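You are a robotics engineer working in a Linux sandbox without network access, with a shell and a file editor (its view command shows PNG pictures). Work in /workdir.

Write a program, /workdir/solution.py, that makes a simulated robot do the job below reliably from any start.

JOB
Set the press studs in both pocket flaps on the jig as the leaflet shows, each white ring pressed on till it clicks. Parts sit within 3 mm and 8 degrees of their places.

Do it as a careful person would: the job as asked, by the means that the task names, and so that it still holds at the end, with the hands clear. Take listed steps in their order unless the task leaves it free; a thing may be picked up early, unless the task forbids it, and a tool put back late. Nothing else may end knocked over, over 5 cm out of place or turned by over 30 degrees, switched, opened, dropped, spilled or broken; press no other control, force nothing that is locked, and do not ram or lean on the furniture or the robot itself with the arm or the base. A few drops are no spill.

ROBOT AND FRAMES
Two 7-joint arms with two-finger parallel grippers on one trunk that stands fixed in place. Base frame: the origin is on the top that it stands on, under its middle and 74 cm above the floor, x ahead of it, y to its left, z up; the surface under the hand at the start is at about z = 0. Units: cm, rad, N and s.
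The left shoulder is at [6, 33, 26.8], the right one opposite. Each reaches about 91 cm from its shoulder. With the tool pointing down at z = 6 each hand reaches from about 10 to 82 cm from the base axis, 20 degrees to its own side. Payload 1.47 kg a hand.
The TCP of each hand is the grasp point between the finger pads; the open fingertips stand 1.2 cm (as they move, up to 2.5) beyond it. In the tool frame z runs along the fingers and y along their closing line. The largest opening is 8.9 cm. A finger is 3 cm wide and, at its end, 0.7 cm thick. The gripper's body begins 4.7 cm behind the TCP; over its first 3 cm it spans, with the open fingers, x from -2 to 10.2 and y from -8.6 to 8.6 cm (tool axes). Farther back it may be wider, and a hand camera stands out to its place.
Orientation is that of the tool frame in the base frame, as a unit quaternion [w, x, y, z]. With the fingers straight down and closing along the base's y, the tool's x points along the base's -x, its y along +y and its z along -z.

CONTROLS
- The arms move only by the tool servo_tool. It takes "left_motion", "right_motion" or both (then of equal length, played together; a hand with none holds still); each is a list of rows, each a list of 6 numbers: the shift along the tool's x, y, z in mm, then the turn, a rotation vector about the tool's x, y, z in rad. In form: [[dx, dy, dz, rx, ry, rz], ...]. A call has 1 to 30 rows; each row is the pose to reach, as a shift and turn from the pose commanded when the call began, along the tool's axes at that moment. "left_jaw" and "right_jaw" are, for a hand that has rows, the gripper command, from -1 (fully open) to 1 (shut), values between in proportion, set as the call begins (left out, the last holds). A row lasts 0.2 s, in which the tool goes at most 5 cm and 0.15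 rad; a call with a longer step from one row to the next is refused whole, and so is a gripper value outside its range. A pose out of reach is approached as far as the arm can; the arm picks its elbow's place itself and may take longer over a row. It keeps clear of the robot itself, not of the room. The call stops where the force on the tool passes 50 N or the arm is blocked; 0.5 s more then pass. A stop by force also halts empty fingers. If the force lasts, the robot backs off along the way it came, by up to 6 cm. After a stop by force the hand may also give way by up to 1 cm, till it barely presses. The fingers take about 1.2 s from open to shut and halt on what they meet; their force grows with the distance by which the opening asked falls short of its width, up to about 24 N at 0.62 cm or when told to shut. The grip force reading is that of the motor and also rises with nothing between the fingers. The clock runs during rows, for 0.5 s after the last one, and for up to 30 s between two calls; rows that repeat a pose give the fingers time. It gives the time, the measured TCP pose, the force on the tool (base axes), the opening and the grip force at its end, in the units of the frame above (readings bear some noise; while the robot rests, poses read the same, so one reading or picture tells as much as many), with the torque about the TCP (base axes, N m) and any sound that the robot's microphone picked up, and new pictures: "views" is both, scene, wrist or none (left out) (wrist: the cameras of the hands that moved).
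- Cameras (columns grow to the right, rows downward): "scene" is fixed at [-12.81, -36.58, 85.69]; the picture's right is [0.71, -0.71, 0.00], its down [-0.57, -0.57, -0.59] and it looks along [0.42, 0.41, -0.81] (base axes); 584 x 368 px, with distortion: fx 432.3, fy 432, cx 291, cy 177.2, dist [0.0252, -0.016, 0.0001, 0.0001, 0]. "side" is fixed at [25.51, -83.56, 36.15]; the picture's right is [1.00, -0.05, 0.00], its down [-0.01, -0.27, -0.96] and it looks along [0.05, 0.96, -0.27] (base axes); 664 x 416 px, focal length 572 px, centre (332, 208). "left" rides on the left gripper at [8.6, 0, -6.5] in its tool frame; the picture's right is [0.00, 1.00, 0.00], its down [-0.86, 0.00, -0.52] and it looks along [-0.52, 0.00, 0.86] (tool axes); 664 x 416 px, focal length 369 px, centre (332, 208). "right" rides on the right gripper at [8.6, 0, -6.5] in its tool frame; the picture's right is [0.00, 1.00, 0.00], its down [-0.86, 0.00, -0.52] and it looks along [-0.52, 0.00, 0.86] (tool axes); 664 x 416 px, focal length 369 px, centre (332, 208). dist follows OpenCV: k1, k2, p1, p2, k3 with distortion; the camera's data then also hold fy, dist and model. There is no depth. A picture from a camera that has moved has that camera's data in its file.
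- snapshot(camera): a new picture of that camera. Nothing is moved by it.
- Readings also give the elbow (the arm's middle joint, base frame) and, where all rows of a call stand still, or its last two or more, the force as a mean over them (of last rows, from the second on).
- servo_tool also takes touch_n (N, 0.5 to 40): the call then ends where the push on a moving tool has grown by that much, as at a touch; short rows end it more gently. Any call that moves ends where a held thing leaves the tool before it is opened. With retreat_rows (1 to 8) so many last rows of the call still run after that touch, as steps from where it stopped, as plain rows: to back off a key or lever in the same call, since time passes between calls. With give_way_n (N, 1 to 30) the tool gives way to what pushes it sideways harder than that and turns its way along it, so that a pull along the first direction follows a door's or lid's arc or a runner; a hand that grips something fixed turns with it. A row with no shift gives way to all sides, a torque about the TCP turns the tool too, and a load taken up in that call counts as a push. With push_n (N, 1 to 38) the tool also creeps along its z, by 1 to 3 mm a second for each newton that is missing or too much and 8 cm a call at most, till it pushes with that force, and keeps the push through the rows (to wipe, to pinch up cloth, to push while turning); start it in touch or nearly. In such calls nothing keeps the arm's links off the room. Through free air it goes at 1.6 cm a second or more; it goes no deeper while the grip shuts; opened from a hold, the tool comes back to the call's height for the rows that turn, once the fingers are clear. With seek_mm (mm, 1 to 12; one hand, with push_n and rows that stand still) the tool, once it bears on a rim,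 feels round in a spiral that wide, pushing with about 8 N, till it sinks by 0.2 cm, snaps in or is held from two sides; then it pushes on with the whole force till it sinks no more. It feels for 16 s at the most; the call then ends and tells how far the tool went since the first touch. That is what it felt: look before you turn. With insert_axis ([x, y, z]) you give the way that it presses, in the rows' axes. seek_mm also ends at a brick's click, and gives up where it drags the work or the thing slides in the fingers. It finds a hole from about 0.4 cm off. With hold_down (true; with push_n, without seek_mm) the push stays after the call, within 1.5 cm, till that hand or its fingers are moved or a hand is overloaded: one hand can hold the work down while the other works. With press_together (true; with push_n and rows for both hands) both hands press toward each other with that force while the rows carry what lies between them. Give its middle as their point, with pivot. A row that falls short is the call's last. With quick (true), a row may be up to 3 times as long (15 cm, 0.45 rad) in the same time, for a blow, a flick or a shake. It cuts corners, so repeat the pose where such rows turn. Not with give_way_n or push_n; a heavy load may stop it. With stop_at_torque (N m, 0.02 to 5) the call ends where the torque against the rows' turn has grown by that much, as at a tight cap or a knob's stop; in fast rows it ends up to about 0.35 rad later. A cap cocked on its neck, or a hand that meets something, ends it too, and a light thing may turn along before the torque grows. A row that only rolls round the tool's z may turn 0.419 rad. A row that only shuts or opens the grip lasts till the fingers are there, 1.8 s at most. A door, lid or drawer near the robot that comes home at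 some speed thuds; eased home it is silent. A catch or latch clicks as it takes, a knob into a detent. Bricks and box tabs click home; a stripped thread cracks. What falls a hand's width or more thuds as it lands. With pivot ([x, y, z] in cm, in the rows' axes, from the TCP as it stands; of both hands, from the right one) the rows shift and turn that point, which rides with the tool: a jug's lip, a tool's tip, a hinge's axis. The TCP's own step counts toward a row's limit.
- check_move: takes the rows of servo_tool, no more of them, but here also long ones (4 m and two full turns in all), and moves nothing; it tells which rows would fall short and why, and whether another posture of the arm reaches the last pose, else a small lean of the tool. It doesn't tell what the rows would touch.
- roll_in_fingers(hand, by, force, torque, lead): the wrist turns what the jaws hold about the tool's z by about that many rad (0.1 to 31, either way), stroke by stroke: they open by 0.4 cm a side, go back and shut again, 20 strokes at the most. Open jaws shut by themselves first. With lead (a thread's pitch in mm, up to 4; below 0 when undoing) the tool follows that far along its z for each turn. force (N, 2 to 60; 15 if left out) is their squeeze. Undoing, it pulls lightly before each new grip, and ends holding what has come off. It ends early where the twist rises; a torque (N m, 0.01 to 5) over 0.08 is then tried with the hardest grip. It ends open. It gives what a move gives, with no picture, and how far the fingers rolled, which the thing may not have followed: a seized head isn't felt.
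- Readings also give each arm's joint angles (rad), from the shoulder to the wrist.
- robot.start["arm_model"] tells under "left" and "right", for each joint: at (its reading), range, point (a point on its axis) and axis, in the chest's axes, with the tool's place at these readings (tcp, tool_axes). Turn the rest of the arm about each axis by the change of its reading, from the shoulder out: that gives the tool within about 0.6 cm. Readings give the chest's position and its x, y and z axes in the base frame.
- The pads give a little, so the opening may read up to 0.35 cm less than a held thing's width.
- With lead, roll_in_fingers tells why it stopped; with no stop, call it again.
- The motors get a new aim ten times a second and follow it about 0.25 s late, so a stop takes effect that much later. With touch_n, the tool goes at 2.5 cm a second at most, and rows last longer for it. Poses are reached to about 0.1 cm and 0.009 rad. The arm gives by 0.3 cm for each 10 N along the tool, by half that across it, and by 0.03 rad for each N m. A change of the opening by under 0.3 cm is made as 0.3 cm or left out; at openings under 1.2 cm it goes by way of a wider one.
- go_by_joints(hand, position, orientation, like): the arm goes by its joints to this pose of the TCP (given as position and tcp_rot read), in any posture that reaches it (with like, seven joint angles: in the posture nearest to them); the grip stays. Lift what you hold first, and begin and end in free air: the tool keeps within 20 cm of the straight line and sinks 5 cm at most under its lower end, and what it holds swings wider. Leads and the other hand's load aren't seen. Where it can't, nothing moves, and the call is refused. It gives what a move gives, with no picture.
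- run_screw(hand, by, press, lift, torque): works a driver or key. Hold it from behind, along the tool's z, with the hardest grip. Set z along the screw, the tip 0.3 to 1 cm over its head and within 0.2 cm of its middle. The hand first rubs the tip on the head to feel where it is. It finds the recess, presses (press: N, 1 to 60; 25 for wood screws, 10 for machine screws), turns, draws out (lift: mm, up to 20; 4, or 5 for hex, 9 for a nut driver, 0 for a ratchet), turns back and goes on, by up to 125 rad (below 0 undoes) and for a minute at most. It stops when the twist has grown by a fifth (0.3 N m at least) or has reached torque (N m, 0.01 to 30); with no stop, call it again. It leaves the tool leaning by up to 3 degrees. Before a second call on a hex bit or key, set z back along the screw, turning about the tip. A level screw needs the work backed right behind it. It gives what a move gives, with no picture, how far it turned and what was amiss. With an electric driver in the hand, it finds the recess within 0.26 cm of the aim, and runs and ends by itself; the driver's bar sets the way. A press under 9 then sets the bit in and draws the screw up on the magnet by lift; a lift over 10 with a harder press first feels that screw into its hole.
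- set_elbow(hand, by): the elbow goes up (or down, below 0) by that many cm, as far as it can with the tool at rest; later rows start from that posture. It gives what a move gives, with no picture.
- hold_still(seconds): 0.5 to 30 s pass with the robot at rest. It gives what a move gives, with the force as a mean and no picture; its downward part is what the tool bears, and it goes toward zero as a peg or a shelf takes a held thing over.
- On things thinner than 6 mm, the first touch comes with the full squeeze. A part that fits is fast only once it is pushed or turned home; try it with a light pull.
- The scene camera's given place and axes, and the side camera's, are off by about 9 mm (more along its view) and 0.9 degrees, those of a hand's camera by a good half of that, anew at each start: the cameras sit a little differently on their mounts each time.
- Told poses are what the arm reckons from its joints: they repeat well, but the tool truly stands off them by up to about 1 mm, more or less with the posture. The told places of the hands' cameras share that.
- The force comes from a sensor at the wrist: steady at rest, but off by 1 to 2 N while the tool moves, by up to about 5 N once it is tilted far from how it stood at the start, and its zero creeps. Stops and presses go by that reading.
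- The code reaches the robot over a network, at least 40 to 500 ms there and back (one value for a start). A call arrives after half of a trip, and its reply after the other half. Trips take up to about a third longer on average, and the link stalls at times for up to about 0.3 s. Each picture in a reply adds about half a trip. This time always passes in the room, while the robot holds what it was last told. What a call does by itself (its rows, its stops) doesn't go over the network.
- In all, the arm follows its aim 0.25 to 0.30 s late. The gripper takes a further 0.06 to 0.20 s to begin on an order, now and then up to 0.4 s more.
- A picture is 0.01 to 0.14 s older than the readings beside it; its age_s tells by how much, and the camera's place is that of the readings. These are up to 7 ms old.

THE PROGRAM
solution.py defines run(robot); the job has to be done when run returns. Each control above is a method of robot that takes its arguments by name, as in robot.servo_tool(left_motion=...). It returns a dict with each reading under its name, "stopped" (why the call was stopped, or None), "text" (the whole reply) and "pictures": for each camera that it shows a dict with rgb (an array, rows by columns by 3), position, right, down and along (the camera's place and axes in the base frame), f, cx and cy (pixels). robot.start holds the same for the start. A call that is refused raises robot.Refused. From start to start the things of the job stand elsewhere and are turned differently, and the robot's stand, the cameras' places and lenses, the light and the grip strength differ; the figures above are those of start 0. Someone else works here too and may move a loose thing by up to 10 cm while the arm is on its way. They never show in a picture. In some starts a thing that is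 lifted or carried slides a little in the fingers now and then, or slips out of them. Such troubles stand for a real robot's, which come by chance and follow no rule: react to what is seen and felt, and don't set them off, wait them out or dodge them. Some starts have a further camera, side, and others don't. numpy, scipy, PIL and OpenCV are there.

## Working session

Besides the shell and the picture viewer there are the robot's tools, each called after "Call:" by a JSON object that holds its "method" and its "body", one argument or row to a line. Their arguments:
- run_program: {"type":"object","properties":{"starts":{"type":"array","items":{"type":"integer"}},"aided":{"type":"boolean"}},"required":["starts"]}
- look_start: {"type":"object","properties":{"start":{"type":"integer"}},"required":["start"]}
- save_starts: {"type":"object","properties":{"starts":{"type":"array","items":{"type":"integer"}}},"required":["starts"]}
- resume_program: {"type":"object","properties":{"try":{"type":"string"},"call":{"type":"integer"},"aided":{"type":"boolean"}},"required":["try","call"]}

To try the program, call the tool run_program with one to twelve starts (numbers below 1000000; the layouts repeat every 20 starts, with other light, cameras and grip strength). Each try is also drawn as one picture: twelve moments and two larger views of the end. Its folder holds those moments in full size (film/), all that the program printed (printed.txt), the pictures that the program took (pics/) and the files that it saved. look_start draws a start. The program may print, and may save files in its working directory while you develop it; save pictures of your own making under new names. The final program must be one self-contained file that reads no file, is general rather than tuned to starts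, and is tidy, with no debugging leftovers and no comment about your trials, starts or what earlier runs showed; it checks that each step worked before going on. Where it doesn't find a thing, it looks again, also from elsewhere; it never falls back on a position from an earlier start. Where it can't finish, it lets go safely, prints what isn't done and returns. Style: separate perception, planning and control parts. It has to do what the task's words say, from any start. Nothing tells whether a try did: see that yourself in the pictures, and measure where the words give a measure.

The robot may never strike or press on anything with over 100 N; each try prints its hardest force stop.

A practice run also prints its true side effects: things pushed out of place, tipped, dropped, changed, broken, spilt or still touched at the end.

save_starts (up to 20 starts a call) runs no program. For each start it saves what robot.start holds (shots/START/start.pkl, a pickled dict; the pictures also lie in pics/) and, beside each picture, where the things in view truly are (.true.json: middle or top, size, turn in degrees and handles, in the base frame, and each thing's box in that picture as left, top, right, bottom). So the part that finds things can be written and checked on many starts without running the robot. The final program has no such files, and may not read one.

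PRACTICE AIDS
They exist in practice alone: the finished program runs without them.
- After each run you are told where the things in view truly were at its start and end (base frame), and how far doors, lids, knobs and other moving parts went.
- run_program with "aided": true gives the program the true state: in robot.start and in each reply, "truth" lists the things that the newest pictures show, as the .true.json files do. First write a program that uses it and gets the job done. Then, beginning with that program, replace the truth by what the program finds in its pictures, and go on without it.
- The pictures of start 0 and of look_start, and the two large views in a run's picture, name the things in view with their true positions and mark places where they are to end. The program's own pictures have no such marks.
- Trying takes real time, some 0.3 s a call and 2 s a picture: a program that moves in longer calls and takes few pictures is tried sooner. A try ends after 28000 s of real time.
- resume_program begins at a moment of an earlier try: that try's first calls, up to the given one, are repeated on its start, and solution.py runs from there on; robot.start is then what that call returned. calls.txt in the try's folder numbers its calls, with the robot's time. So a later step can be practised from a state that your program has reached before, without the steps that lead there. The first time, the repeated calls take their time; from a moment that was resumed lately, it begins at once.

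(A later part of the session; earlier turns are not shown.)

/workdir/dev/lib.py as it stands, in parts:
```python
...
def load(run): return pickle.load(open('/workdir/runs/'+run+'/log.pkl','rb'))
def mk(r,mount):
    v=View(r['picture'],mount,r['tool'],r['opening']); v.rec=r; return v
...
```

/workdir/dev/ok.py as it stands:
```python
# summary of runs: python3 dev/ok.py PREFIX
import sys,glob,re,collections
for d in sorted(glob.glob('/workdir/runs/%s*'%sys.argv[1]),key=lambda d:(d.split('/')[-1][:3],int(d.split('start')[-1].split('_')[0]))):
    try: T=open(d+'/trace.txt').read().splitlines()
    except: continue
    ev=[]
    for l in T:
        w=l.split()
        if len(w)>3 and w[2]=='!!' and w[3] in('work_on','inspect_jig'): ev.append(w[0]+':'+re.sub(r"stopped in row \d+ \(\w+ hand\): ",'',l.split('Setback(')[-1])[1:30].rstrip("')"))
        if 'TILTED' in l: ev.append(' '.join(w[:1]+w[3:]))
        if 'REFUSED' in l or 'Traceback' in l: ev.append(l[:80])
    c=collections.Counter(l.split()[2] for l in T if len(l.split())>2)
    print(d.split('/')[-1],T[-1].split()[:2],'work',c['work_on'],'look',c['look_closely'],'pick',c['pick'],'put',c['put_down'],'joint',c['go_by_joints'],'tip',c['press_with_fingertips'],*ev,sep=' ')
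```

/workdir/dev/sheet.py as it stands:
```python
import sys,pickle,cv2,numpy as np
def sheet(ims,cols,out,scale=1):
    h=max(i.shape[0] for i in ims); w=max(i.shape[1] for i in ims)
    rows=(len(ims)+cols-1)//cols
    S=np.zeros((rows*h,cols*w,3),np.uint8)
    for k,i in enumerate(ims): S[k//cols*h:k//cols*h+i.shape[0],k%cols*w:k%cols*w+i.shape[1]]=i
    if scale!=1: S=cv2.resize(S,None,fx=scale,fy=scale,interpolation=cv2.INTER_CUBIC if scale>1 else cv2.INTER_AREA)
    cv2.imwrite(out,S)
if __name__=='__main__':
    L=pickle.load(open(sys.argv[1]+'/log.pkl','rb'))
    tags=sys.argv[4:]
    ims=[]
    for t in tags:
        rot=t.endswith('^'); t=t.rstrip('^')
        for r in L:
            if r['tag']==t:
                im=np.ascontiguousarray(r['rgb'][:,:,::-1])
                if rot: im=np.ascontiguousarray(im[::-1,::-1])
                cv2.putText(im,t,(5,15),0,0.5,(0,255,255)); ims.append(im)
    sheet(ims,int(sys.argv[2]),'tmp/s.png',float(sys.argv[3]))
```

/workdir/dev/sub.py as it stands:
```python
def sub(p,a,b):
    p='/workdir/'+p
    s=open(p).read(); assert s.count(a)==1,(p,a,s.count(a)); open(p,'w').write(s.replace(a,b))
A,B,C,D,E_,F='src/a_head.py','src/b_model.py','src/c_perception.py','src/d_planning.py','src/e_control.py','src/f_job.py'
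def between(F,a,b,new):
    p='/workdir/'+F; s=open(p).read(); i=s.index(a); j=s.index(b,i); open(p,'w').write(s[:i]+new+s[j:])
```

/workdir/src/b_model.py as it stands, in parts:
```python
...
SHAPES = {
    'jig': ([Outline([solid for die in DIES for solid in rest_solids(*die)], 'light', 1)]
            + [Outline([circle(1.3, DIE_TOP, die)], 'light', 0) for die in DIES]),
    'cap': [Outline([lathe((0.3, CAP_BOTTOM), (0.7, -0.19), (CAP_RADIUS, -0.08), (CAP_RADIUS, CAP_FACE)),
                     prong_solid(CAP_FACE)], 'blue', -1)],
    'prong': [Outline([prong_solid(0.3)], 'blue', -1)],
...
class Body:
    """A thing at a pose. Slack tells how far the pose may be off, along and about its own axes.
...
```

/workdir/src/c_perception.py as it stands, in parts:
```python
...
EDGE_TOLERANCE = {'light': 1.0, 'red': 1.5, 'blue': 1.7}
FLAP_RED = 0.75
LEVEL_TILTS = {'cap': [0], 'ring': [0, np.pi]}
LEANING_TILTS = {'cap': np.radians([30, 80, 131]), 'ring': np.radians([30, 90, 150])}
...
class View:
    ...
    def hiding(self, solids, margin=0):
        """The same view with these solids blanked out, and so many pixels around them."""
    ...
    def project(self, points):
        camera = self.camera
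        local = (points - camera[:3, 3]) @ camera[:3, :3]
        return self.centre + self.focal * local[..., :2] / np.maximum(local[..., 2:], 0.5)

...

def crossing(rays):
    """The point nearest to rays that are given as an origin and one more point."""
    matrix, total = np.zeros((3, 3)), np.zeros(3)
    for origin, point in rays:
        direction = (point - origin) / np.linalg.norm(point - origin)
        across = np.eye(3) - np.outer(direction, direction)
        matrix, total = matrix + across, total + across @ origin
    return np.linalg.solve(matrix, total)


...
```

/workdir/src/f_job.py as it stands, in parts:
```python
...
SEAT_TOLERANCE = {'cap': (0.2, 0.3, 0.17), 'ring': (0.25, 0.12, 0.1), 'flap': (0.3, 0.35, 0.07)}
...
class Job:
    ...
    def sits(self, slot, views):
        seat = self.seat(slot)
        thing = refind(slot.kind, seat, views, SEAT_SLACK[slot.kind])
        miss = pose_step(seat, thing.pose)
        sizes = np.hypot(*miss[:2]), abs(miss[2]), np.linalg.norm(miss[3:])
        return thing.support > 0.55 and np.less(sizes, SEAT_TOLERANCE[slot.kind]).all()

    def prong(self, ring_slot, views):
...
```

```bash
cd /workdir; python3 dev/ok.py 024; head -90 runs/024_start49/trace.txt | cut -c1-190; cat dev/v1.py dev/v2.py dev/lib.py
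```

```text
024_start40 ['347', '506'] work 11 look 11 pick 11 put 0 joint 8 tip 0 58:the cap is not in the fingers
024_start41 ['309', '455'] work 10 look 10 pick 10 put 0 joint 7 tip 0
024_start42 ['296', '426'] work 10 look 10 pick 10 put 0 joint 4 tip 0
024_start43 ['347', '572'] work 11 look 12 pick 11 put 0 joint 7 tip 0 128:the cap is not in the fingers
024_start44 ['356', '604'] work 10 look 12 pick 12 put 2 joint 4 tip 0
024_start45 ['347', '579'] work 11 look 11 pick 11 put 0 joint 10 tip 0 32:the cap is not in the fingers
024_start46 ['321', '540'] work 10 look 11 pick 11 put 0 joint 5 tip 0
024_start47 ['320', '559'] work 10 look 11 pick 11 put 1 joint 3 tip 0
024_start48 ['340', '573'] work 10 look 11 pick 11 put 1 joint 8 tip 0
024_start49 ['442', '844'] work 15 look 15 pick 15 put 10 joint 7 tip 0 141:the prong is not seen under t 170:the prong is not seen under t 230:the prong is not seen under t 259:the prong is not seen under t 289:the prong is not seen under t 318:the prong is not seen under t 348:the prong is not seen under t 377:the prong is not seen under t 407:the prong is not seen under t 436:the prong is not seen under t
  0     0 inspect_jig 
  0     0  find_jig 
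  1     2   go_by_joints left [38.04, 26.98, 49.99] F [0.2, 0.5, 0.1] w 8.87 0.0 el [1.29, 34.49, 56.18] [ 0.3 -0.3 -0.1  1.6 -0.   1.9 -1.9] None 
  2     5   go_by_joints right [40.84, -6.12, 25.98] F [0.1, -0.1, -0.2] w 8.87 0.1 el [17.29, -31.59, 54.3] [-0.2  0.2  0.7  1.7  0.2  1.6 -2.3] None 
  5     7   refind [v0] <jig [31.53 -9.12  0.  ] yaw 0 tilt 0.0 sup 0.76> step [-0.13  0.04  0.    0.    0.    0.  ]
  5     7   -> [31.53 -9.12  0.  ] y0 l0
  8    13  go_by_joints right [31.54, -9.08, 15.97] F [0.1, -0.2, 0.0] w 1.57 0.0 el [3.8, -36.72, 56.29] [ 0.9 -0.3 -0.1  2.6 -0.   0.9 -2.2] None 
 17    29  fit [v1 v2 v3 v4 v5] [<jig [31.19 -9.44  0.  ] yaw -0 tilt 0.0 sup 0.99>]
 17    29  fit [v1 v2 v3 v4 v5] [<jig [31.19 -9.44  0.  ] yaw -0 tilt 0.0 sup 0.91>]
 17    29  refind [v1 v2 v3 v4 v5] <cap [26.01 -6.21  3.4 ] yaw -0 tilt 3.4 sup 0.65> step [ 0.01  0.01 -0.15 -0.03 -0.05 -0.  ]
 17    29  refind [v1 v2 v3 v4 v5] <cap [ 26.09 -12.48   3.41] yaw -0 tilt 5.9 sup 0.54> step [ 0.11  0.14 -0.14 -0.09  0.05 -0.  ]
 17    29  refind [v1 v2 v3 v4 v5] <cap [34.38 -6.24  3.41] yaw -0 tilt 1.2 sup 0.57> step [-0.02  0.01 -0.14  0.02  0.01  0.  ]
 17    29  refind [v1 v2 v3 v4 v5] <cap [ 34.36 -12.62   3.47] yaw -0 tilt 4.0 sup 0.59> step [-0.02  0.03 -0.08  0.07 -0.03  0.  ]
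 17    29  state ccc------- jig [31.19 -9.44  0.  ] y-0 l0 mount [-0.13 -0.03 -0.12  0.49 -0.94  0.54]
 17    29 work_on the near right cap
 17    29  fetch cap
 21    40   spot_loose v6 -> [<cap [44.49 -2.26  1.15] yaw -0 tilt 0.0 sup 0.00> <cap [ 16.86 -15.07   0.25] yaw -0 tilt 0.0 sup 0.00> <flap [42.18  9.71  2.4 ] yaw -0 tilt 0.0 sup 0.82> <fl
 21    40   take <cap [44.49 -2.26  1.15] yaw -0 tilt 0.0 sup 0.00>
 21    40    use right
 21    40    look_closely <cap [44.49 -2.26  1.15] yaw -0 tilt 0.0 sup 0.00>
 27    49     -> <cap [44.48 -2.23  1.16] yaw -0 tilt 0.0 sup 1.00>
 28    49    pick <cap [44.48 -2.23  1.16] yaw -0 tilt 0.0 sup 1.00> <grasp [44.76 -2.98  3.85] y-70 l-0 open 1.6 cost 0.0>
 30    53     refind [v9] <cap [44.48 -2.23  1.16] yaw -0 tilt 0.0 sup 1.00> step [-0. -0. -0.  0.  0.  0.]
 32    60     servo_tool right [44.79, -2.96, 3.79] F [0.2, 0.0, 0.4] w 0.49 26.4 el [17.1, -21.99, 52.1]  None 
 33    63     -> True
 33    63     grip [0.79 0.   2.63] axis [ 0.  0. -1.]
 33    63    -> True
 33    63  carry_over the near right cap -0.15
 35    67   refind [v10] <cap [ 25.92 -12.6    6.47] yaw -9 tilt 0.3 sup 0.67> step [ 0.    0.    0.07 -0.    0.    0.  ]
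 35    67   -> v10
 35    67   grip [0.79 0.   2.57] axis [-0. -0. -1.]
 35    67  lower_to [ 26.76 -12.74   6.12] y-8 l-0 0.80 0.40
 37    72   servo_tool right [26.78, -12.75, 6.19] F [0.3, 0.1, 0.8] w 0.49 26.6 el [4.8, -35.58, 56.4]  stopped in row 10 (right hand): the force on the tool changed by as much as was asked
 37    72   -> 0.07
 37    72  let_go 
 38    74   servo_tool right [26.78, -12.74, 6.19] F [0.0, 0.2, 0.5] w 1.39 0.0 el [4.8, -35.58, 56.4]  None 
 39    76 inspect_jig 
 44    84  fit [v11 v12] [<jig [31.18 -9.43  0.  ] yaw -0 tilt 0.0 sup 0.93>]
 44    84  refind [v11 v12] <cap [26.02 -6.15  3.57] yaw -0 tilt 1.0 sup 0.55> step [ 0.03  0.05  0.02  0.01 -0.01 -0.  ]
 44    84  refind [v11 v12] <cap [ 25.99 -12.56   3.58] yaw -0 tilt 1.8 sup 1.00> step [ 0.02  0.05  0.03  0.01 -0.03 -0.  ]
 44    84  refind [v11 v12] <cap [34.34 -6.23  3.48] yaw -0 tilt 3.6 sup 0.61> step [-0.05  0.01 -0.07  0.02  0.06 -0.  ]
 44    84  refind [v11 v12] <cap [ 34.28 -12.49   3.52] yaw -0 tilt 1.0 sup 0.35> step [-0.09  0.15 -0.03 -0.01 -0.01  0.  ]
 44    84  state c--c------ jig [31.18 -9.43  0.  ] y-0 l0 mount [-0.13 -0.03 -0.12  0.49 -0.94  0.54]
 44    84 work_on the far right cap
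 44    84  fetch cap
 47    89   spot_loose v13 -> [<cap [ 16.82 -15.12   0.25] yaw -0 tilt 0.0 sup 0.00> <flap [42.26  9.86  2.4 ] yaw -0 tilt 0.0 sup 0.82> <flap [ 42.26 -28.47   2.4 ] yaw -6 tilt 0.0 sup 0.78
 47    89   take <cap [ 16.82 -15.12   0.25] yaw -0 tilt 0.0 sup 0.00>
 47    89    use right
 47    89    look_closely <cap [ 16.82 -15.12   0.25] yaw -0 tilt 0.0 sup 0.00>
 54   102     -> <cap [ 16.53 -14.95   0.21] yaw -0 tilt 0.0 sup 1.00>
 55   102    pick <cap [ 16.53 -14.95   0.21] yaw -0 tilt 0.0 sup 1.00> <grasp [ 17.05 -15.56   2.91] y-50 l-0 open 1.6 cost 0.0>
 58   108     refind [v16] <cap [ 16.51 -14.95   0.21] yaw -0 tilt 0.0 sup 1.00> step [-0.02 -0.01 -0.    0.    0.    0.  ]
 60   115     servo_tool right [17.05, -15.54, 2.91] F [-0.2, 0.2, 0.3] w 0.49 26.2 el [-2.11, -38.1, 55.01]  None 
 61   118     -> True
 61   118     grip [0.8 0.  2.7] axis [ 0.  0. -1.]
 61   118    -> True
 61   118  carry_over the far right cap -0.32
 63   121   refind [v17] <cap [ 34.4  -12.65   6.22] yaw -18 tilt 0.1 sup 1.00> step [-0.    0.01 -0.07 -0.   -0.   -0.  ]
 63   121   -> v17
 63   121   grip [0.8  0.01 2.77] axis [ 0.  0. -1.]
 63   121  lower_to [ 35.13 -12.9    6.32] y-18 l-0 0.80 0.40
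 65   127   servo_tool right [35.13, -12.86, 6.24] F [0.2, -0.1, 0.6] w 0.49 26.5 el [8.9, -30.8, 56.29]  stopped in row 13 (right hand): the force on the tool changed by as much as was aske
 65   127   -> -0.08
 65   127  let_go 
 66   129   servo_tool right [35.13, -12.87, 6.23] F [0.2, 0.1, 0.2] w 1.39 0.0 el [8.9, -30.8, 56.29]  None 
 67   131 inspect_jig 
 72   138  fit [v18 v19] [<jig [31.18 -9.44  0.  ] yaw -0 tilt 0.0 sup 0.92>]
 72   138  refind [v18 v19] <cap [26.02 -6.19  3.53] yaw -0 tilt 0.6 sup 0.60> step [ 0.02  0.03 -0.02  0.01 -0.01 -0.  ]
 72   138  refind [v18 v19] <cap [ 25.98 -12.57   3.6 ] yaw -0 tilt 1.9 sup 1.00> step [ 0.02  0.05  0.05  0.01 -0.03 -0.  ]
 72   138  refind [v18 v19] <cap [34.33 -6.24  3.5 ] yaw -0 tilt 4.1 sup 0.64> step [-0.07  0.01 -0.05  0.02  0.07 -0.  ]
 72   138  refind [v18 v19] <cap [ 34.34 -12.61   3.56] yaw -0 tilt 1.8 sup 1.00> step [-0.03  0.04  0.01  0.02  0.02 -0.  ]
 72   138  state cccc------ jig [31.18 -9.44  0.  ] y-0 l0 mount [-0.13 -0.03 -0.12  0.49 -0.94  0.54]
 72   138 work_on the near flap
 72   138  fetch flap
 75   144   spot_loose v20 -> [<flap [42.27  9.85  2.4 ] yaw -0 tilt 0.0 sup 0.81> <flap [ 42.27 -28.48   2.4 ] yaw -6 tilt 0.0 sup 0.79> <ring [ 25.56 -30.95   1.89] yaw -0 tilt 0.0 sup 0.0
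 75   144   take <flap [ 42.27 -28.48   2.4 ] yaw -6 tilt 0.0 sup 0.79>
 75   144    use right
 75   144    look_closely <flap [ 42.27 -28.48   2.4 ] yaw -6 tilt 0.0 sup 0.79>
 81   154     -> <flap [ 42.21 -28.4    2.47] yaw -3 tilt 0.7 sup 0.98>
 82   154    pick <flap [ 42.21 -28.4    2.47] yaw -3 tilt 0.7 sup 0.98> <grasp [ 42.23 -28.41   4.03] y-93 l0 open 7.2 cost 0.0>
 84   158     refind [v23] <flap [ 42.19 -28.42   2.47] yaw -3 tilt 0.7 sup 0.98> step [-0.02 -0.02 -0.    0.   -0.    0.  ]
 86   164     servo_tool right [42.24, -28.42, 4.07] F [0.1, -0.4, 0.4] w 5.89 4.7 el [12.61, -32.2, 55.79]  None 
 87   167     -> True
 87   167     grip [-0.01  0.    1.6 ] axis [-0. -0. -1.]
 87   167    -> True
 87   167  carry_over the near flap -1.58
 89   170   refind [v24] <flap [27.24 -9.48  7.33] yaw -1 tilt 0.3 sup 0.92> step [ 0.02 -0.03 -0.04 -0.01  0.   -0.01]
 89   170   -> v24
 89   170   grip [-0.04  0.02  1.64] axis [ 0.01  0.   -1.  ]
 89   170  lower_to [27.17 -9.39  5.38] y-90 l0 1.60 0.10
from lib import *
run=sys.argv[1]; L=load(run)['views']
ims=[]
for i in map(int,sys.argv[2:]):
    v=mk(L[i],L[i]['mount']); ims.append(label(draw(v,[],1),'v%d'%i))
while len(ims)%2: ims.append(ims[-1]*0)
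cv2.imwrite('/workdir/tmp/s.png',np.vstack([np.hstack(ims[k:k+2]) for k in range(0,len(ims),2)]))
from lib import *
# v2.py RUN x y z views...
run=sys.argv[1]; L=load(run)['views']; at=list(map(float,sys.argv[2:5])); ims=[]
for i in map(int,sys.argv[5:]):
    v=mk(L[i],L[i]['mount']); B=[Body(k,p) for k,p,s in L[i].get('bodies',[])]
    ims.append(label(draw(v,B,3,at,200),'v%d'%i))
sheet(ims,3,'/workdir/tmp/s.png',1)
import sys,pickle,time,glob
sys.path.insert(0,'/workdir/dev')
from sheet import sheet
for f in ('a_head','b_model','c_perception','d_planning'): exec(compile(open(f'/workdir/src/{f}.py').read(),f'/workdir/src/{f}.py','exec'))
np.set_printoptions(precision=3,suppress=True,linewidth=170)
def load(run): return pickle.load(open('/workdir/runs/'+run+'/log.pkl','rb'))
def mk(r,mount):
    v=View(r['picture'],mount,r['tool'],r['opening']); v.rec=r; return v
def draw(v,bodies,sc=2,at=None,h=150):
    im=cv2.resize(v.rec['picture']['rgb'][:,:,::-1],None,fx=sc,fy=sc,interpolation=cv2.INTER_CUBIC)
    for b in bodies:
        for o in SHAPES[b.kind]:
            for q in outline_points(v,b.pose,o,[])[1]: cv2.circle(im,(int(round((q[0]+.5)*sc-.5)),int(round((q[1]+.5)*sc-.5))),0 if sc<4 else 1,(0,255,0),-1)
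    if at is not None:
        u,w=np.clip(((v.project(np.array(at,float))+.5)*sc).astype(int),0,[664*sc,416*sc]); im=cv2.copyMakeBorder(im,h,h,h,h,0)[w:w+2*h,u:u+2*h]
    return np.ascontiguousarray(im)
def label(im,t): cv2.putText(im,t,(4,14),0,0.5,(0,255,255),1); return im
DATA=['006_start8','006_start15']+['007_start%d'%s for s in (4,7,9,17,16,18,19,24,26)]
```

```bash
cd /workdir/dev; python3 v1.py 024_start49 11 12 18 19; cd ..; for d in runs/024*; do echo $d $(grep "refind \[v[0-9]* v[0-9]" $d/trace.txt | grep "<cap" | sed 's/.*sup \([0-9.]*\)>.*/\1/' | sort | tr '\n' ' ' | cut -c1-150); done
```

```text
runs/024_start40 0.31 1.00 1.00 1.00 1.00 1.00 1.00 1.00 1.00 1.00 1.00 1.00 1.00 1.00
runs/024_start41 0.25 0.28 0.31 1.00 1.00 1.00 1.00 1.00 1.00 1.00 1.00 1.00 1.00 1.00 1.00
runs/024_start42 0.26 0.27 0.27 0.28 1.00 1.00 1.00 1.00 1.00 1.00 1.00 1.00 1.00 1.00 1.00 1.00
runs/024_start43 1.00 1.00 1.00 1.00 1.00 1.00 1.00 1.00 1.00 1.00 1.00 1.00 1.00 1.00 1.00
runs/024_start44 0.26 0.27 1.00 1.00 1.00 1.00 1.00 1.00 1.00 1.00 1.00 1.00 1.00 1.00
runs/024_start45 1.00 1.00 1.00 1.00 1.00 1.00 1.00 1.00 1.00 1.00 1.00 1.00
runs/024_start46 0.25 0.25 0.37 1.00 1.00 1.00 1.00 1.00 1.00 1.00 1.00 1.00 1.00 1.00 1.00
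runs/024_start47 0.25 0.96 0.98 1.00 1.00 1.00 1.00 1.00 1.00 1.00 1.00 1.00 1.00
runs/024_start48 0.26 0.28 0.31 1.00 1.00 1.00 1.00 1.00 1.00 1.00 1.00 1.00 1.00 1.00 1.00
runs/024_start49 0.35 0.54 0.55 0.56 0.57 0.59 0.60 0.61 0.64 0.65 1.00 1.00 1.00 1.00
```

View /workdir/tmp/s.png

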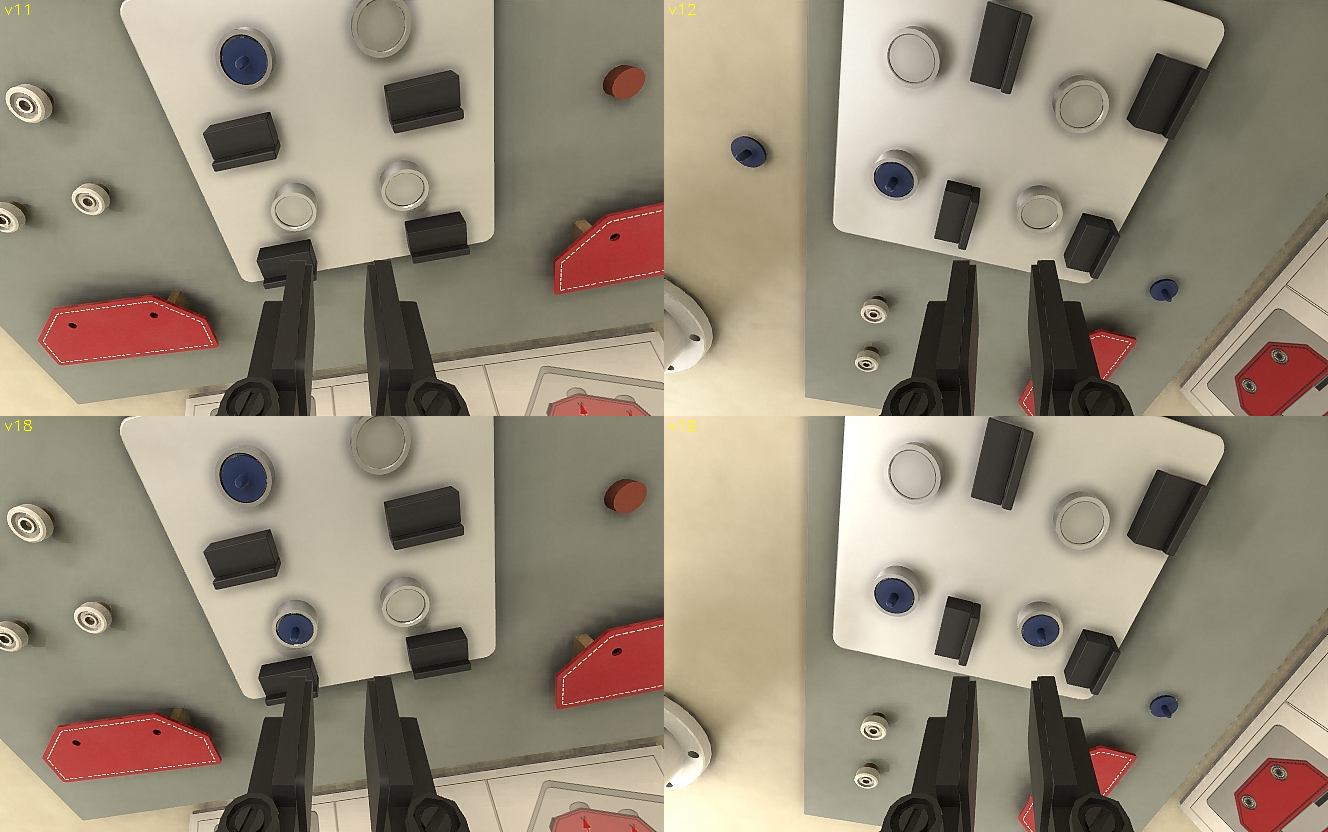

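```bash
cd /workdir; sed -n 90,135p runs/024_start49/trace.txt | grep -v servo_tool | cut -c1-170; cat > dev/t21.py <<'EOF'
from lib import *
# interior colour of bodies refound in logged views
import collections
R=collections.defaultdict(list)
def tint(v,b):
    o=SHAPES[b.kind][0]; m=np.zeros_like(v.clear)
    for s in b.solids: cv2.fillConvexPoly(m,cv2.convexHull(np.round(v.project(s)).astype(np.int32)),1)
    m&=v.clear
    return np.median(v.channels[o.channel][m>0]) if m.sum()>4 else np.nan
for d in sorted(glob.glob('/workdir/runs/024*')):
    run=d.split('/')[-1]; L=load(run)['views']; out=collections.defaultdict(list)
    for i,r in enumerate(L):
        if 'bodies' not in r: continue
        v=mk(r,r['mount'])
        for k,p,s in r['bodies']:
            if k in('cap','prong') and s>0.4: out[k,r['tag'][:4]].append((tint(v,Body(k,p)),s))
    print(run)
    for k,x in out.items(): print('  ',k,' '.join('%.2f/%.1f'%e for e in sorted(x)[:7]))
EOF
cd dev; python3 t21.py
```

```text
 89   170  lower_to [27.17 -9.39  5.38] y-90 l0 1.60 0.10
 91   178   -> -0.02
 91   178  let_go 
 93   182 inspect_jig 
 98   190  fit [v25 v26] [<jig [31.19 -9.44  0.  ] yaw -0 tilt 0.0 sup 0.95>]
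 98   190  refind [v25 v26] <flap [27.23 -9.36  3.83] yaw -0 tilt 0.6 sup 0.97> step [0.02 0.06 0.09 0.01 0.01 0.  ]
 98   190  refind [v25 v26] <prong [26.02 -6.17  3.55] yaw -0 tilt 0.0 sup 0.91> step [ 0.01  0.05  0.    0.    0.   -0.  ]
 98   190  refind [v25 v26] <prong [ 25.99 -12.56   3.55] yaw -0 tilt 0.0 sup 1.00> step [ 0.01  0.06  0.    0.    0.   -0.  ]
 98   190  refind [v25 v26] <cap [34.34 -6.24  3.5 ] yaw -0 tilt 3.3 sup 0.56> step [-0.07  0.01 -0.05  0.01  0.06 -0.  ]
 98   190  refind [v25 v26] <cap [ 34.35 -12.61   3.57] yaw -0 tilt 1.9 sup 1.00> step [-0.03  0.04  0.02  0.03  0.02 -0.  ]
 98   190  state ccccf----- jig [31.19 -9.44  0.  ] y-0 l0 mount [-0.13 -0.03 -0.12  0.49 -0.94  0.54]
 98   190 work_on the far flap
 98   190  fetch flap
101   194   spot_loose v27 -> [<flap [42.21  9.65  2.4 ] yaw -0 tilt 0.0 sup 0.82> <ring [ 25.59 -30.91   1.89] yaw -0 tilt 0.0 sup 0.00> <ring [ 31.57 -30.91   1.89] yaw
101   194   take <flap [42.21  9.65  2.4 ] yaw -0 tilt 0.0 sup 0.82>
101   194    use right
101   194    look_closely <flap [42.21  9.65  2.4 ] yaw -0 tilt 0.0 sup 0.82>
107   204     -> <flap [42.2   9.58  2.46] yaw 3 tilt 0.7 sup 1.00>
108   204    pick <flap [42.2   9.58  2.46] yaw 3 tilt 0.7 sup 1.00> <grasp [42.21  9.57  4.02] y-87 l0 open 7.2 cost 0.0>
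110   209     refind [v30] <flap [42.19  9.59  2.47] yaw 3 tilt 0.7 sup 0.96> step [-0.    0.01  0.01  0.    0.   -0.  ]
113   218     -> True
113   218     grip [0.01 0.   1.54] axis [-0.  0. -1.]
113   218    -> True
113   218  carry_over the far flap -1.58
115   222   refind [v31] <flap [35.67 -9.47  7.32] yaw -0 tilt 0.8 sup 0.92> step [ 0.02 -0.04 -0.08  0.    0.01 -0.01]
115   222   -> v31
115   222   grip [-0.02  0.02  1.62] axis [-0.    0.01 -1.  ]
115   222  lower_to [35.58 -9.42  5.36] y-90 l-0 1.60 0.10
117   229   -> 0.01
117   229  let_go 
119   233 inspect_jig 
124   241  fit [v32 v33] [<jig [31.16 -9.43  0.  ] yaw -0 tilt 0.0 sup 0.98> <flap [27.21 -9.35  3.74] yaw -0 tilt 0.0 sup 0.91>]
124   241  refind [v32 v33] <flap [27.21 -9.36  3.83] yaw -0 tilt 0.9 sup 0.97> step [0.03 0.06 0.09 0.01 0.01 0.  ]
124   241  refind [v32 v33] <flap [35.55 -9.44  3.85] yaw -0 tilt 0.6 sup 0.95> step [-0.02  0.01  0.11  0.01 -0.    0.  ]
124   241  refind [v32 v33] <prong [34.38 -6.23  3.55] yaw -0 tilt 0.0 sup 0.77> step [0.   0.01 0.   0.   0.   0.  ]
124   241  refind [v32 v33] <prong [ 34.32 -12.64   3.55] yaw -0 tilt 0.0 sup 1.00> step [-0.03  0.01  0.    0.    0.    0.  ]
124   241  state ccccff---- jig [31.16 -9.43  0.  ] y-0 l0 mount [-0.13 -0.03 -0.12  0.49 -0.94  0.54]
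124   241 work_on the far left ring
124   241  refind [v32 v33] <ring [34.37 -6.32  4.48] yaw -0 tilt 0.8 sup 0.04> step [-0.01 -0.08 -0.    0.01 -0.    0.  ]
124   241  fetch ring
127   245   spot_loose v34 -> [<ring [ 25.62 -30.91   1.89] yaw -0 tilt 0.0 sup 0.00> <ring [ 31.6  -30.91   1.89] yaw -0 tilt 0.0 sup 0.00> <ring [ 25.62 -24.93   1.89] 
024_start40
   ('cap', 'pick') 0.31/1.0 0.49/1.0 0.50/1.0 0.50/1.0 0.50/1.0
   ('cap', 'carr') 0.50/0.4 0.50/0.9 0.50/1.0 0.50/1.0
   ('cap', 'insp') 0.43/1.0 0.44/1.0 0.48/1.0 0.49/1.0 0.49/1.0 0.50/1.0 0.50/1.0
   ('prong', 'insp') 0.23/1.0 0.26/1.0 0.26/1.0 0.32/1.0
   ('prong', 'carr') 0.17/1.0 0.22/1.0 0.22/1.0 0.23/1.0
024_start41
   ('cap', 'pick') 0.50/1.0 0.50/1.0 0.50/1.0 0.50/1.0
   ('cap', 'carr') 0.50/0.9 0.50/1.0 0.50/1.0 0.50/1.0
   ('cap', 'insp') 0.46/1.0 0.47/1.0 0.48/1.0 0.48/1.0 0.49/1.0 0.49/1.0 0.49/1.0
   ('prong', 'insp') 0.33/1.0 0.35/1.0 0.37/1.0 0.39/1.0
   ('prong', 'carr') 0.16/1.0 0.22/1.0 0.35/1.0 0.44/1.0
024_start42
   ('cap', 'pick') 0.30/1.0 0.50/1.0 0.50/1.0 0.50/1.0
   ('cap', 'carr') 0.50/1.0 0.50/1.0 0.50/1.0 0.50/1.0
   ('cap', 'insp') 0.49/1.0 0.50/1.0 0.50/1.0 0.50/1.0 0.50/1.0 0.50/1.0 0.50/1.0
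   ('prong', 'insp') 0.23/1.0 0.29/1.0 0.32/1.0 0.37/1.0
   ('prong', 'carr') 0.22/1.0 0.26/1.0 0.28/1.0 0.30/1.0
024_start43
   ('cap', 'pick') 0.50/1.0 0.50/0.9 0.50/1.0 0.50/1.0 0.50/1.0
   ('cap', 'carr') 0.50/1.0 0.50/1.0 0.50/1.0 0.50/1.0
   ('cap', 'insp') 0.49/1.0 0.49/1.0 0.49/1.0 0.49/1.0 0.50/1.0 0.50/1.0 0.50/1.0
   ('prong', 'insp') 0.17/1.0 0.25/1.0 0.26/1.0 0.32/1.0
   ('prong', 'carr') 0.17/1.0 0.20/1.0 0.21/1.0 0.22/0.9
024_start44
   ('cap', 'pick') 0.33/1.0 0.35/1.0 0.43/1.0 0.49/1.0 0.50/1.0 0.50/1.0
   ('cap', 'carr') 0.50/1.0 0.50/1.0 0.50/1.0 0.50/1.0
   ('cap', 'insp') 0.47/1.0 0.48/1.0 0.50/1.0 0.50/1.0 0.50/1.0 0.50/1.0 0.50/1.0
   ('prong', 'insp') 0.31/1.0 0.33/1.0 0.35/1.0 0.36/1.0
   ('prong', 'carr') 0.24/1.0 0.26/1.0 0.27/1.0 0.33/1.0
024_start45
   ('cap', 'pick') 0.50/1.0 0.50/1.0 0.50/1.0 0.50/1.0 0.50/1.0
   ('cap', 'carr') 0.42/0.6 0.50/1.0 0.50/1.0 0.50/1.0
   ('cap', 'insp') 0.49/1.0 0.50/1.0 0.50/1.0 0.50/1.0 0.50/1.0 0.50/1.0 0.50/1.0
   ('prong', 'insp') 0.29/1.0 0.30/1.0 0.32/1.0 0.33/1.0
   ('prong', 'carr') 0.25/1.0 0.27/1.0 0.29/1.0 0.33/1.0
024_start46
   ('cap', 'pick') 0.29/1.0 0.50/1.0 0.50/1.0 0.50/1.0
   ('cap', 'carr') 0.42/1.0 0.44/0.9 0.46/0.8 0.48/0.9
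   ('cap', 'insp') 0.40/1.0 0.40/1.0 0.45/1.0 0.48/1.0 0.49/1.0 0.49/1.0 0.49/1.0
   ('prong', 'insp') 0.29/1.0 0.29/1.0 0.29/1.0 0.36/1.0
   ('prong', 'carr') 0.18/1.0 0.19/1.0 0.23/1.0 0.28/1.0
024_start47
   ('cap', 'pick') 0.33/1.0 0.50/1.0 0.50/1.0 0.50/1.0 0.50/1.0
   ('cap', 'carr') 0.50/1.0 0.50/1.0 0.50/1.0 0.50/1.0
   ('cap', 'insp') 0.49/1.0 0.50/1.0 0.50/1.0 0.50/1.0 0.50/1.0 0.50/1.0 0.50/1.0
   ('prong', 'insp') 0.28/1.0 0.33/1.0 0.34/1.0 0.39/1.0
   ('prong', 'carr') 0.24/1.0 0.27/1.0 0.29/1.0 0.30/1.0
024_start48
   ('cap', 'pick') 0.24/0.9 0.50/1.0 0.50/1.0 0.50/1.0 0.50/1.0
   ('cap', 'carr') 0.50/1.0 0.50/1.0 0.50/1.0 0.50/1.0
   ('cap', 'insp') 0.46/1.0 0.46/1.0 0.46/1.0 0.46/1.0 0.47/1.0 0.49/1.0 0.49/1.0
   ('prong', 'insp') 0.32/1.0 0.34/1.0 0.34/1.0 0.38/1.0
   ('prong', 'carr') 0.19/1.0 0.21/1.0 0.22/1.0 0.27/1.0
024_start49
   ('cap', 'insp') -0.01/0.6 0.08/0.6 0.08/0.6 0.09/0.6 0.09/0.6 0.12/0.6 0.17/0.6
   ('cap', 'pick') 0.50/1.0 0.50/1.0
   ('cap', 'carr') 0.40/0.7 0.48/1.0
   ('prong', 'insp') -0.47/0.8 -0.06/0.9 0.30/1.0 0.35/1.0
   ('prong', 'carr') -0.51/0.4 -0.50/0.5 -0.47/0.4 -0.44/0.5 -0.44/0.4 -0.43/0.5
```

```bash
cd /workdir/dev; cat > t21.py <<'EOF'
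from lib import *
import collections
def tint(v,b):
    m=np.zeros_like(v.clear)
    for s in b.solids: cv2.fillConvexPoly(m,cv2.convexHull(np.round(v.project(s)).astype(np.int32)),1)
    around=(cv2.dilate(m,np.ones((9,9),np.uint8))>cv2.dilate(m,np.ones((3,3),np.uint8)))&(v.clear>0)
    m&=v.clear; c=v.channels['blue']
    return (np.median(c[m>0]),np.median(c[around])) if m.sum()>4 and around.any() else (np.nan,np.nan)
R=collections.defaultdict(list)
for d in sorted(glob.glob('/workdir/runs/01[2-9]*')+glob.glob('/workdir/runs/02*')):
    run=d.split('/')[-1]
    try: L=load(run)['views']
    except Exception: continue
    n=0
    for i,r in enumerate(L):
        if 'bodies' not in r or r['tag'][:4]!='insp': continue
        n+=1
        if n>7: break
        V=[mk(L[j],r['mount']) for j in (i-1,i)]
        for k,p,s in r['bodies']:
            if k in('cap','prong'):
                t=np.array([tint(v,Body(k,p)) for v in V])
                R[k,s>0.85].append((np.nanmax(t[:,0]-t[:,1]) if k=='cap' else np.nanmin(t[:,0]),np.nanmin(t[:,0]-t[:,1]),s,run,i))
for k,x in R.items():
    x=sorted(x,reverse=not k[1]); print(k,len(x))
    for e in x[:12]: print('    %.2f %.2f sup %.2f %s %d'%e)
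EOF
time python3 t21.py 2>/dev/null
```

```text
('cap', np.False_) 793
    0.63 0.05 sup 0.58 016_start32 48
    0.51 0.36 sup 0.79 012_start5 33
    0.51 0.37 sup 0.71 012_start5 48
    0.51 0.49 sup 0.72 017_start32 48
    0.51 0.33 sup 0.77 017_start32 35
    0.50 0.32 sup 0.81 016_start22 34
    0.49 0.34 sup 0.83 016_start22 40
    0.49 0.48 sup 0.82 017_start20 47
    0.49 0.34 sup 0.77 014_start23 49
    0.49 0.49 sup 0.85 017_start20 41
    0.48 0.36 sup 0.80 012_start13 29
    0.45 0.39 sup 0.82 016_start14 37
('cap', np.True_) 643
    0.43 0.42 sup 1.00 012_start18 20
    0.43 0.43 sup 1.00 012_start18 28
    0.43 0.42 sup 1.00 012_start18 12
    0.43 0.41 sup 1.00 012_start18 20
    0.43 0.42 sup 1.00 012_start18 37
    0.43 0.43 sup 1.00 012_start18 28
    0.43 0.43 sup 1.00 012_start18 37
    0.44 0.42 sup 1.00 021_start30 43
    0.44 0.42 sup 0.96 018_start30 53
    0.45 0.34 sup 0.91 012_start13 37
    0.45 0.42 sup 0.93 014_start33 50
    0.45 0.35 sup 1.00 012_start17 49
('prong', np.True_) 102
    -0.12 0.43 sup 0.91 024_start49 26
    0.08 0.59 sup 1.00 024_start43 52
    0.09 0.57 sup 1.00 024_start40 48
    0.12 0.65 sup 0.94 012_start17 56
    0.13 0.63 sup 0.90 012_start15 47
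    0.14 0.66 sup 1.00 024_start42 42
    0.15 0.68 sup 1.00 024_start46 45
    0.15 0.66 sup 0.91 012_start6 48
    0.15 0.68 sup 0.94 012_start15 54
    0.15 0.67 sup 1.00 024_start46 52
    0.16 0.67 sup 0.97 012_start13 51
    0.16 0.65 sup 0.93 012_start17 49
('prong', np.False_) 10
    0.29 0.79 sup 0.85 012_start5 55
    0.26 0.78 sup 0.73 016_start39 41
    0.26 0.79 sup 0.83 016_start32 42
    0.23 0.76 sup 0.80 012_start16 54
    0.22 0.74 sup 0.72 012_start13 51
    0.21 0.72 sup 0.79 012_start6 55
    0.19 0.69 sup 0.71 012_start16 54
    0.13 0.63 sup 0.85 012_start6 55
    0.10 0.61 sup 0.85 012_start15 54
    -0.47 0.10 sup 0.77 024_start49 33
real	0m35.634s
user	0m28.523s
sys	0m3.520s
```

```bash
cd /workdir/dev; cat >> t21.py <<'EOF'
x=np.array([e[:3] for e in R['cap',False]]); print(np.histogram(np.nan_to_num(x[:,0]),np.arange(-0.2,0.7,0.05)))
print([ '%.2f %.2f %.2f %s %d'%e for e in R['cap',False] if e[3]=='024_start49' or 0.1<e[0]<0.42][:40])
EOF
python3 t21.py 2>/dev/null | tail -5
```

```text
    0.13 0.63 sup 0.85 012_start6 55
    0.10 0.61 sup 0.85 012_start15 54
    -0.47 0.10 sup 0.77 024_start49 33
(array([  0,   0,   0,  96, 656,  20,   4,   1,   1,   0,   0,   1,   1,   8,   4,   0,   1]), array([-0.2 , -0.15, -0.1 , -0.05, -0.  ,  0.05,  0.1 ,  0.15,  0.2 ,  0.25,  0.3 ,  0.35,  0.4 ,  0.45,  0.5 ,  0.55,  0.6 ,  0.65]))
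['0.11 0.04 0.36 014_start23 5', '0.15 0.08 0.33 015_start7 5', '0.21 0.02 0.09 018_start27 11', '0.38 0.13 0.36 018_start31 24', '0.11 0.02 0.17 021_start29 25', '0.15 0.02 0.17 021_start29 31', '0.01 0.00 0.65 024_start49 5', '0.14 0.07 0.54 024_start49 5', '0.01 -0.00 0.57 024_start49 5', '-0.00 -0.01 0.59 024_start49 5', '0.01 -0.00 0.55 024_start49 12', '-0.01 -0.01 0.61 024_start49 12', '-0.01 -0.01 0.35 024_start49 12', '0.01 0.00 0.60 024_start49 19', '-0.01 -0.01 0.64 024_start49 19', '-0.01 -0.01 0.56 024_start49 26']
```

```bash
cd /workdir/dev; python3 - <<'EOF'
from sub import *
sub(C,'''def crossing(rays):''','''def contrast(body, view):
    """How much higher the body's colour channel is within its outline than just around it."""
    within = view.clear - view.hiding(body.solids).clear
    around = view.hiding(body.solids, 1).clear - view.hiding(body.solids, 4).clear
    channel = view.channels[SHAPES[body.kind][0].channel]
    return np.median(channel[within > 0]) - np.median(channel[around > 0]) if within.any() and around.any() else 0.0


def crossing(rays):''')
sub(F,'''        return thing.support > 0.55 and np.less(sizes, SEAT_TOLERANCE[slot.kind]).all()
''','''        coloured = slot.kind != 'cap' or np.mean([contrast(thing, view) for view in views]) > CAP_CONTRAST
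        return coloured and thing.support > 0.55 and np.less(sizes, SEAT_TOLERANCE[slot.kind]).all()
''')
sub(C,'''FLAP_RED = 0.75
''','''FLAP_RED, CAP_CONTRAST = 0.75, 0.2
''')
EOF
cat > t21.py <<'EOF'
from lib import *
import collections
R=collections.defaultdict(list)
for d in sorted(glob.glob('/workdir/runs/01[2-9]*')+glob.glob('/workdir/runs/02*')):
    run=d.split('/')[-1]
    try: L=load(run)['views']
    except Exception: continue
    n=0
    for i,r in enumerate(L):
        if 'bodies' not in r or r['tag'][:4]!='insp': continue
        n+=1
        if n>7: break
        V=[mk(L[j],r['mount']) for j in range(i-(4 if i==5 else 1),i+1)]
        for k,p,s in r['bodies']:
            if k=='cap' and s>0.5: R[s>0.7].append((np.mean([contrast(Body(k,p),v) for v in V]),s,run,i))
for k,x in R.items():
    x=sorted(x,reverse=not k); print(k,len(x))
    for e in x[:6]: print('    %.2f sup %.2f %s %d'%e)
EOF
python3 t21.py
```

```text
True 655
    0.34 sup 0.94 012_start19 43
    0.36 sup 0.93 012_start19 43
    0.37 sup 0.95 012_start19 28
    0.37 sup 0.92 012_start19 35
    0.38 sup 0.95 017_start23 26
    0.38 sup 0.94 017_start23 33
False 17
    0.32 sup 0.58 016_start32 48
    0.05 sup 0.54 024_start49 5
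    0.01 sup 0.65 024_start49 5
    0.00 sup 0.51 012_start19 14
    0.00 sup 0.60 024_start49 19
    0.00 sup 0.61 012_start19 21
```

Call:
{"method": "save_starts", "body": {
  "starts": [200,201,202,203,204,205,206,207,208,209,210,211,212,213,214,215,216,217,218,219]
}}

```text
shots/200: start.pkl, pics/000_scene.true.json, pics/000_right.true.json, pics/000_left.true.json, pics/000_side.true.json
shots/201: start.pkl, pics/000_scene.true.json, pics/000_right.true.json, pics/000_left.true.json, pics/000_side.true.json
shots/202: start.pkl, pics/000_scene.true.json, pics/000_right.true.json, pics/000_left.true.json, pics/000_side.true.json
shots/203: start.pkl, pics/000_scene.true.json, pics/000_right.true.json, pics/000_left.true.json, pics/000_side.true.json
shots/204: start.pkl, pics/000_scene.true.json, pics/000_right.true.json, pics/000_left.true.json, pics/000_side.true.json
shots/205: start.pkl, pics/000_scene.true.json, pics/000_right.true.json, pics/000_left.true.json, pics/000_side.true.json
shots/206: start.pkl, pics/000_scene.true.json, pics/000_right.true.json, pics/000_left.true.json, pics/000_side.true.json
shots/207: start.pkl, pics/000_scene.true.json, pics/000_right.true.json, pics/000_left.true.json, pics/000_side.true.json
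shots/208: start.pkl, pics/000_scene.true.json, pics/000_right.true.json, pics/000_left.true.json, pics/000_side.true.json
shots/209: start.pkl, pics/000_scene.true.json, pics/000_right.true.json, pics/000_left.true.json, pics/000_side.true.json
shots/210: start.pkl, pics/000_scene.true.json, pics/000_right.true.json, pics/000_left.true.json, pics/000_side.true.json
shots/211: start.pkl, pics/000_scene.true.json, pics/000_right.true.json, pics/000_left.true.json, pics/000_side.true.json
shots/212: start.pkl, pics/000_scene.true.json, pics/000_right.true.json, pics/000_left.true.json, pics/000_side.true.json
shots/213: start.pkl, pics/000_scene.true.json, pics/000_right.true.json, pics/000_left.true.json, pics/000_side.true.json
shots/214: start.pkl, pics/000_scene.true.json, pics/000_right.true.json, pics/000_left.true.json, pics/000_side.true.json
shots/215: start.pkl, pics/000_scene.true.json, pics/000_right.true.json, pics/000_left.true.json, pics/000_side.true.json
shots/216: start.pkl, pics/000_scene.true.json, pics/000_right.true.json, pics/000_left.true.json, pics/000_side.true.json
shots/217: start.pkl, pics/000_scene.true.json, pics/000_right.true.json, pics/000_left.true.json, pics/000_side.true.json
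shots/218: start.pkl, pics/000_scene.true.json, pics/000_right.true.json, pics/000_left.true.json, pics/000_side.true.json
shots/219: start.pkl, pics/000_scene.true.json, pics/000_right.true.json, pics/000_left.true.json, pics/000_side.true.json
```

Call:
{"method": "save_starts", "body": {
  "starts": [220,221,222,223,224,225,226,227,228,229,230,231,232,233,234,235,236,237,238,239]
}}

```text
shots/220: start.pkl, pics/000_scene.true.json, pics/000_right.true.json, pics/000_left.true.json, pics/000_side.true.json
shots/221: start.pkl, pics/000_scene.true.json, pics/000_right.true.json, pics/000_left.true.json, pics/000_side.true.json
shots/222: start.pkl, pics/000_scene.true.json, pics/000_right.true.json, pics/000_left.true.json, pics/000_side.true.json
shots/223: start.pkl, pics/000_scene.true.json, pics/000_right.true.json, pics/000_left.true.json, pics/000_side.true.json
shots/224: start.pkl, pics/000_scene.true.json, pics/000_right.true.json, pics/000_left.true.json, pics/000_side.true.json
shots/225: start.pkl, pics/000_scene.true.json, pics/000_right.true.json, pics/000_left.true.json, pics/000_side.true.json
shots/226: start.pkl, pics/000_scene.true.json, pics/000_right.true.json, pics/000_left.true.json, pics/000_side.true.json
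shots/227: start.pkl, pics/000_scene.true.json, pics/000_right.true.json, pics/000_left.true.json, pics/000_side.true.json
shots/228: start.pkl, pics/000_scene.true.json, pics/000_right.true.json, pics/000_left.true.json, pics/000_side.true.json
shots/229: start.pkl, pics/000_scene.true.json, pics/000_right.true.json, pics/000_left.true.json, pics/000_side.true.json
shots/230: start.pkl, pics/000_scene.true.json, pics/000_right.true.json, pics/000_left.true.json, pics/000_side.true.json
shots/231: start.pkl, pics/000_scene.true.json, pics/000_right.true.json, pics/000_left.true.json, pics/000_side.true.json
shots/232: start.pkl, pics/000_scene.true.json, pics/000_right.true.json, pics/000_left.true.json, pics/000_side.true.json
shots/233: start.pkl, pics/000_scene.true.json, pics/000_right.true.json, pics/000_left.true.json, pics/000_side.true.json
shots/234: start.pkl, pics/000_scene.true.json, pics/000_right.true.json, pics/000_left.true.json, pics/000_side.true.json
shots/235: start.pkl, pics/000_scene.true.json, pics/000_right.true.json, pics/000_left.true.json, pics/000_side.true.json
shots/236: start.pkl, pics/000_scene.true.json, pics/000_right.true.json, pics/000_left.true.json, pics/000_side.true.json
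shots/237: start.pkl, pics/000_scene.true.json, pics/000_right.true.json, pics/000_left.true.json, pics/000_side.true.json
shots/238: start.pkl, pics/000_scene.true.json, pics/000_right.true.json, pics/000_left.true.json, pics/000_side.true.json
shots/239: start.pkl, pics/000_scene.true.json, pics/000_right.true.json, pics/000_left.true.json, pics/000_side.true.json
```

Call:
{"method": "save_starts", "body": {
  "starts": [240,241,242,243,244,245,246,247,248,249,250,251,252,253,254,255,256,257,258,259]
}}

```text
shots/240: start.pkl, pics/000_scene.true.json, pics/000_right.true.json, pics/000_left.true.json, pics/000_side.true.json
shots/241: start.pkl, pics/000_scene.true.json, pics/000_right.true.json, pics/000_left.true.json, pics/000_side.true.json
shots/242: start.pkl, pics/000_scene.true.json, pics/000_right.true.json, pics/000_left.true.json, pics/000_side.true.json
shots/243: start.pkl, pics/000_scene.true.json, pics/000_right.true.json, pics/000_left.true.json, pics/000_side.true.json
shots/244: start.pkl, pics/000_scene.true.json, pics/000_right.true.json, pics/000_left.true.json, pics/000_side.true.json
shots/245: start.pkl, pics/000_scene.true.json, pics/000_right.true.json, pics/000_left.true.json, pics/000_side.true.json
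shots/246: start.pkl, pics/000_scene.true.json, pics/000_right.true.json, pics/000_left.true.json, pics/000_side.true.json
shots/247: start.pkl, pics/000_scene.true.json, pics/000_right.true.json, pics/000_left.true.json, pics/000_side.true.json
shots/248: start.pkl, pics/000_scene.true.json, pics/000_right.true.json, pics/000_left.true.json, pics/000_side.true.json
shots/249: start.pkl, pics/000_scene.true.json, pics/000_right.true.json, pics/000_left.true.json, pics/000_side.true.json
shots/250: start.pkl, pics/000_scene.true.json, pics/000_right.true.json, pics/000_left.true.json, pics/000_side.true.json
shots/251: start.pkl, pics/000_scene.true.json, pics/000_right.true.json, pics/000_left.true.json, pics/000_side.true.json
shots/252: start.pkl, pics/000_scene.true.json, pics/000_right.true.json, pics/000_left.true.json, pics/000_side.true.json
shots/253: start.pkl, pics/000_scene.true.json, pics/000_right.true.json, pics/000_left.true.json, pics/000_side.true.json
shots/254: start.pkl, pics/000_scene.true.json, pics/000_right.true.json, pics/000_left.true.json, pics/000_side.true.json
shots/255: start.pkl, pics/000_scene.true.json, pics/000_right.true.json, pics/000_left.true.json, pics/000_side.true.json
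shots/256: start.pkl, pics/000_scene.true.json, pics/000_right.true.json, pics/000_left.true.json, pics/000_side.true.json
shots/257: start.pkl, pics/000_scene.true.json, pics/000_right.true.json, pics/000_left.true.json, pics/000_side.true.json
shots/258: start.pkl, pics/000_scene.true.json, pics/000_right.true.json, pics/000_left.true.json, pics/000_side.true.json
shots/259: start.pkl, pics/000_scene.true.json, pics/000_right.true.json, pics/000_left.true.json, pics/000_side.true.json
```

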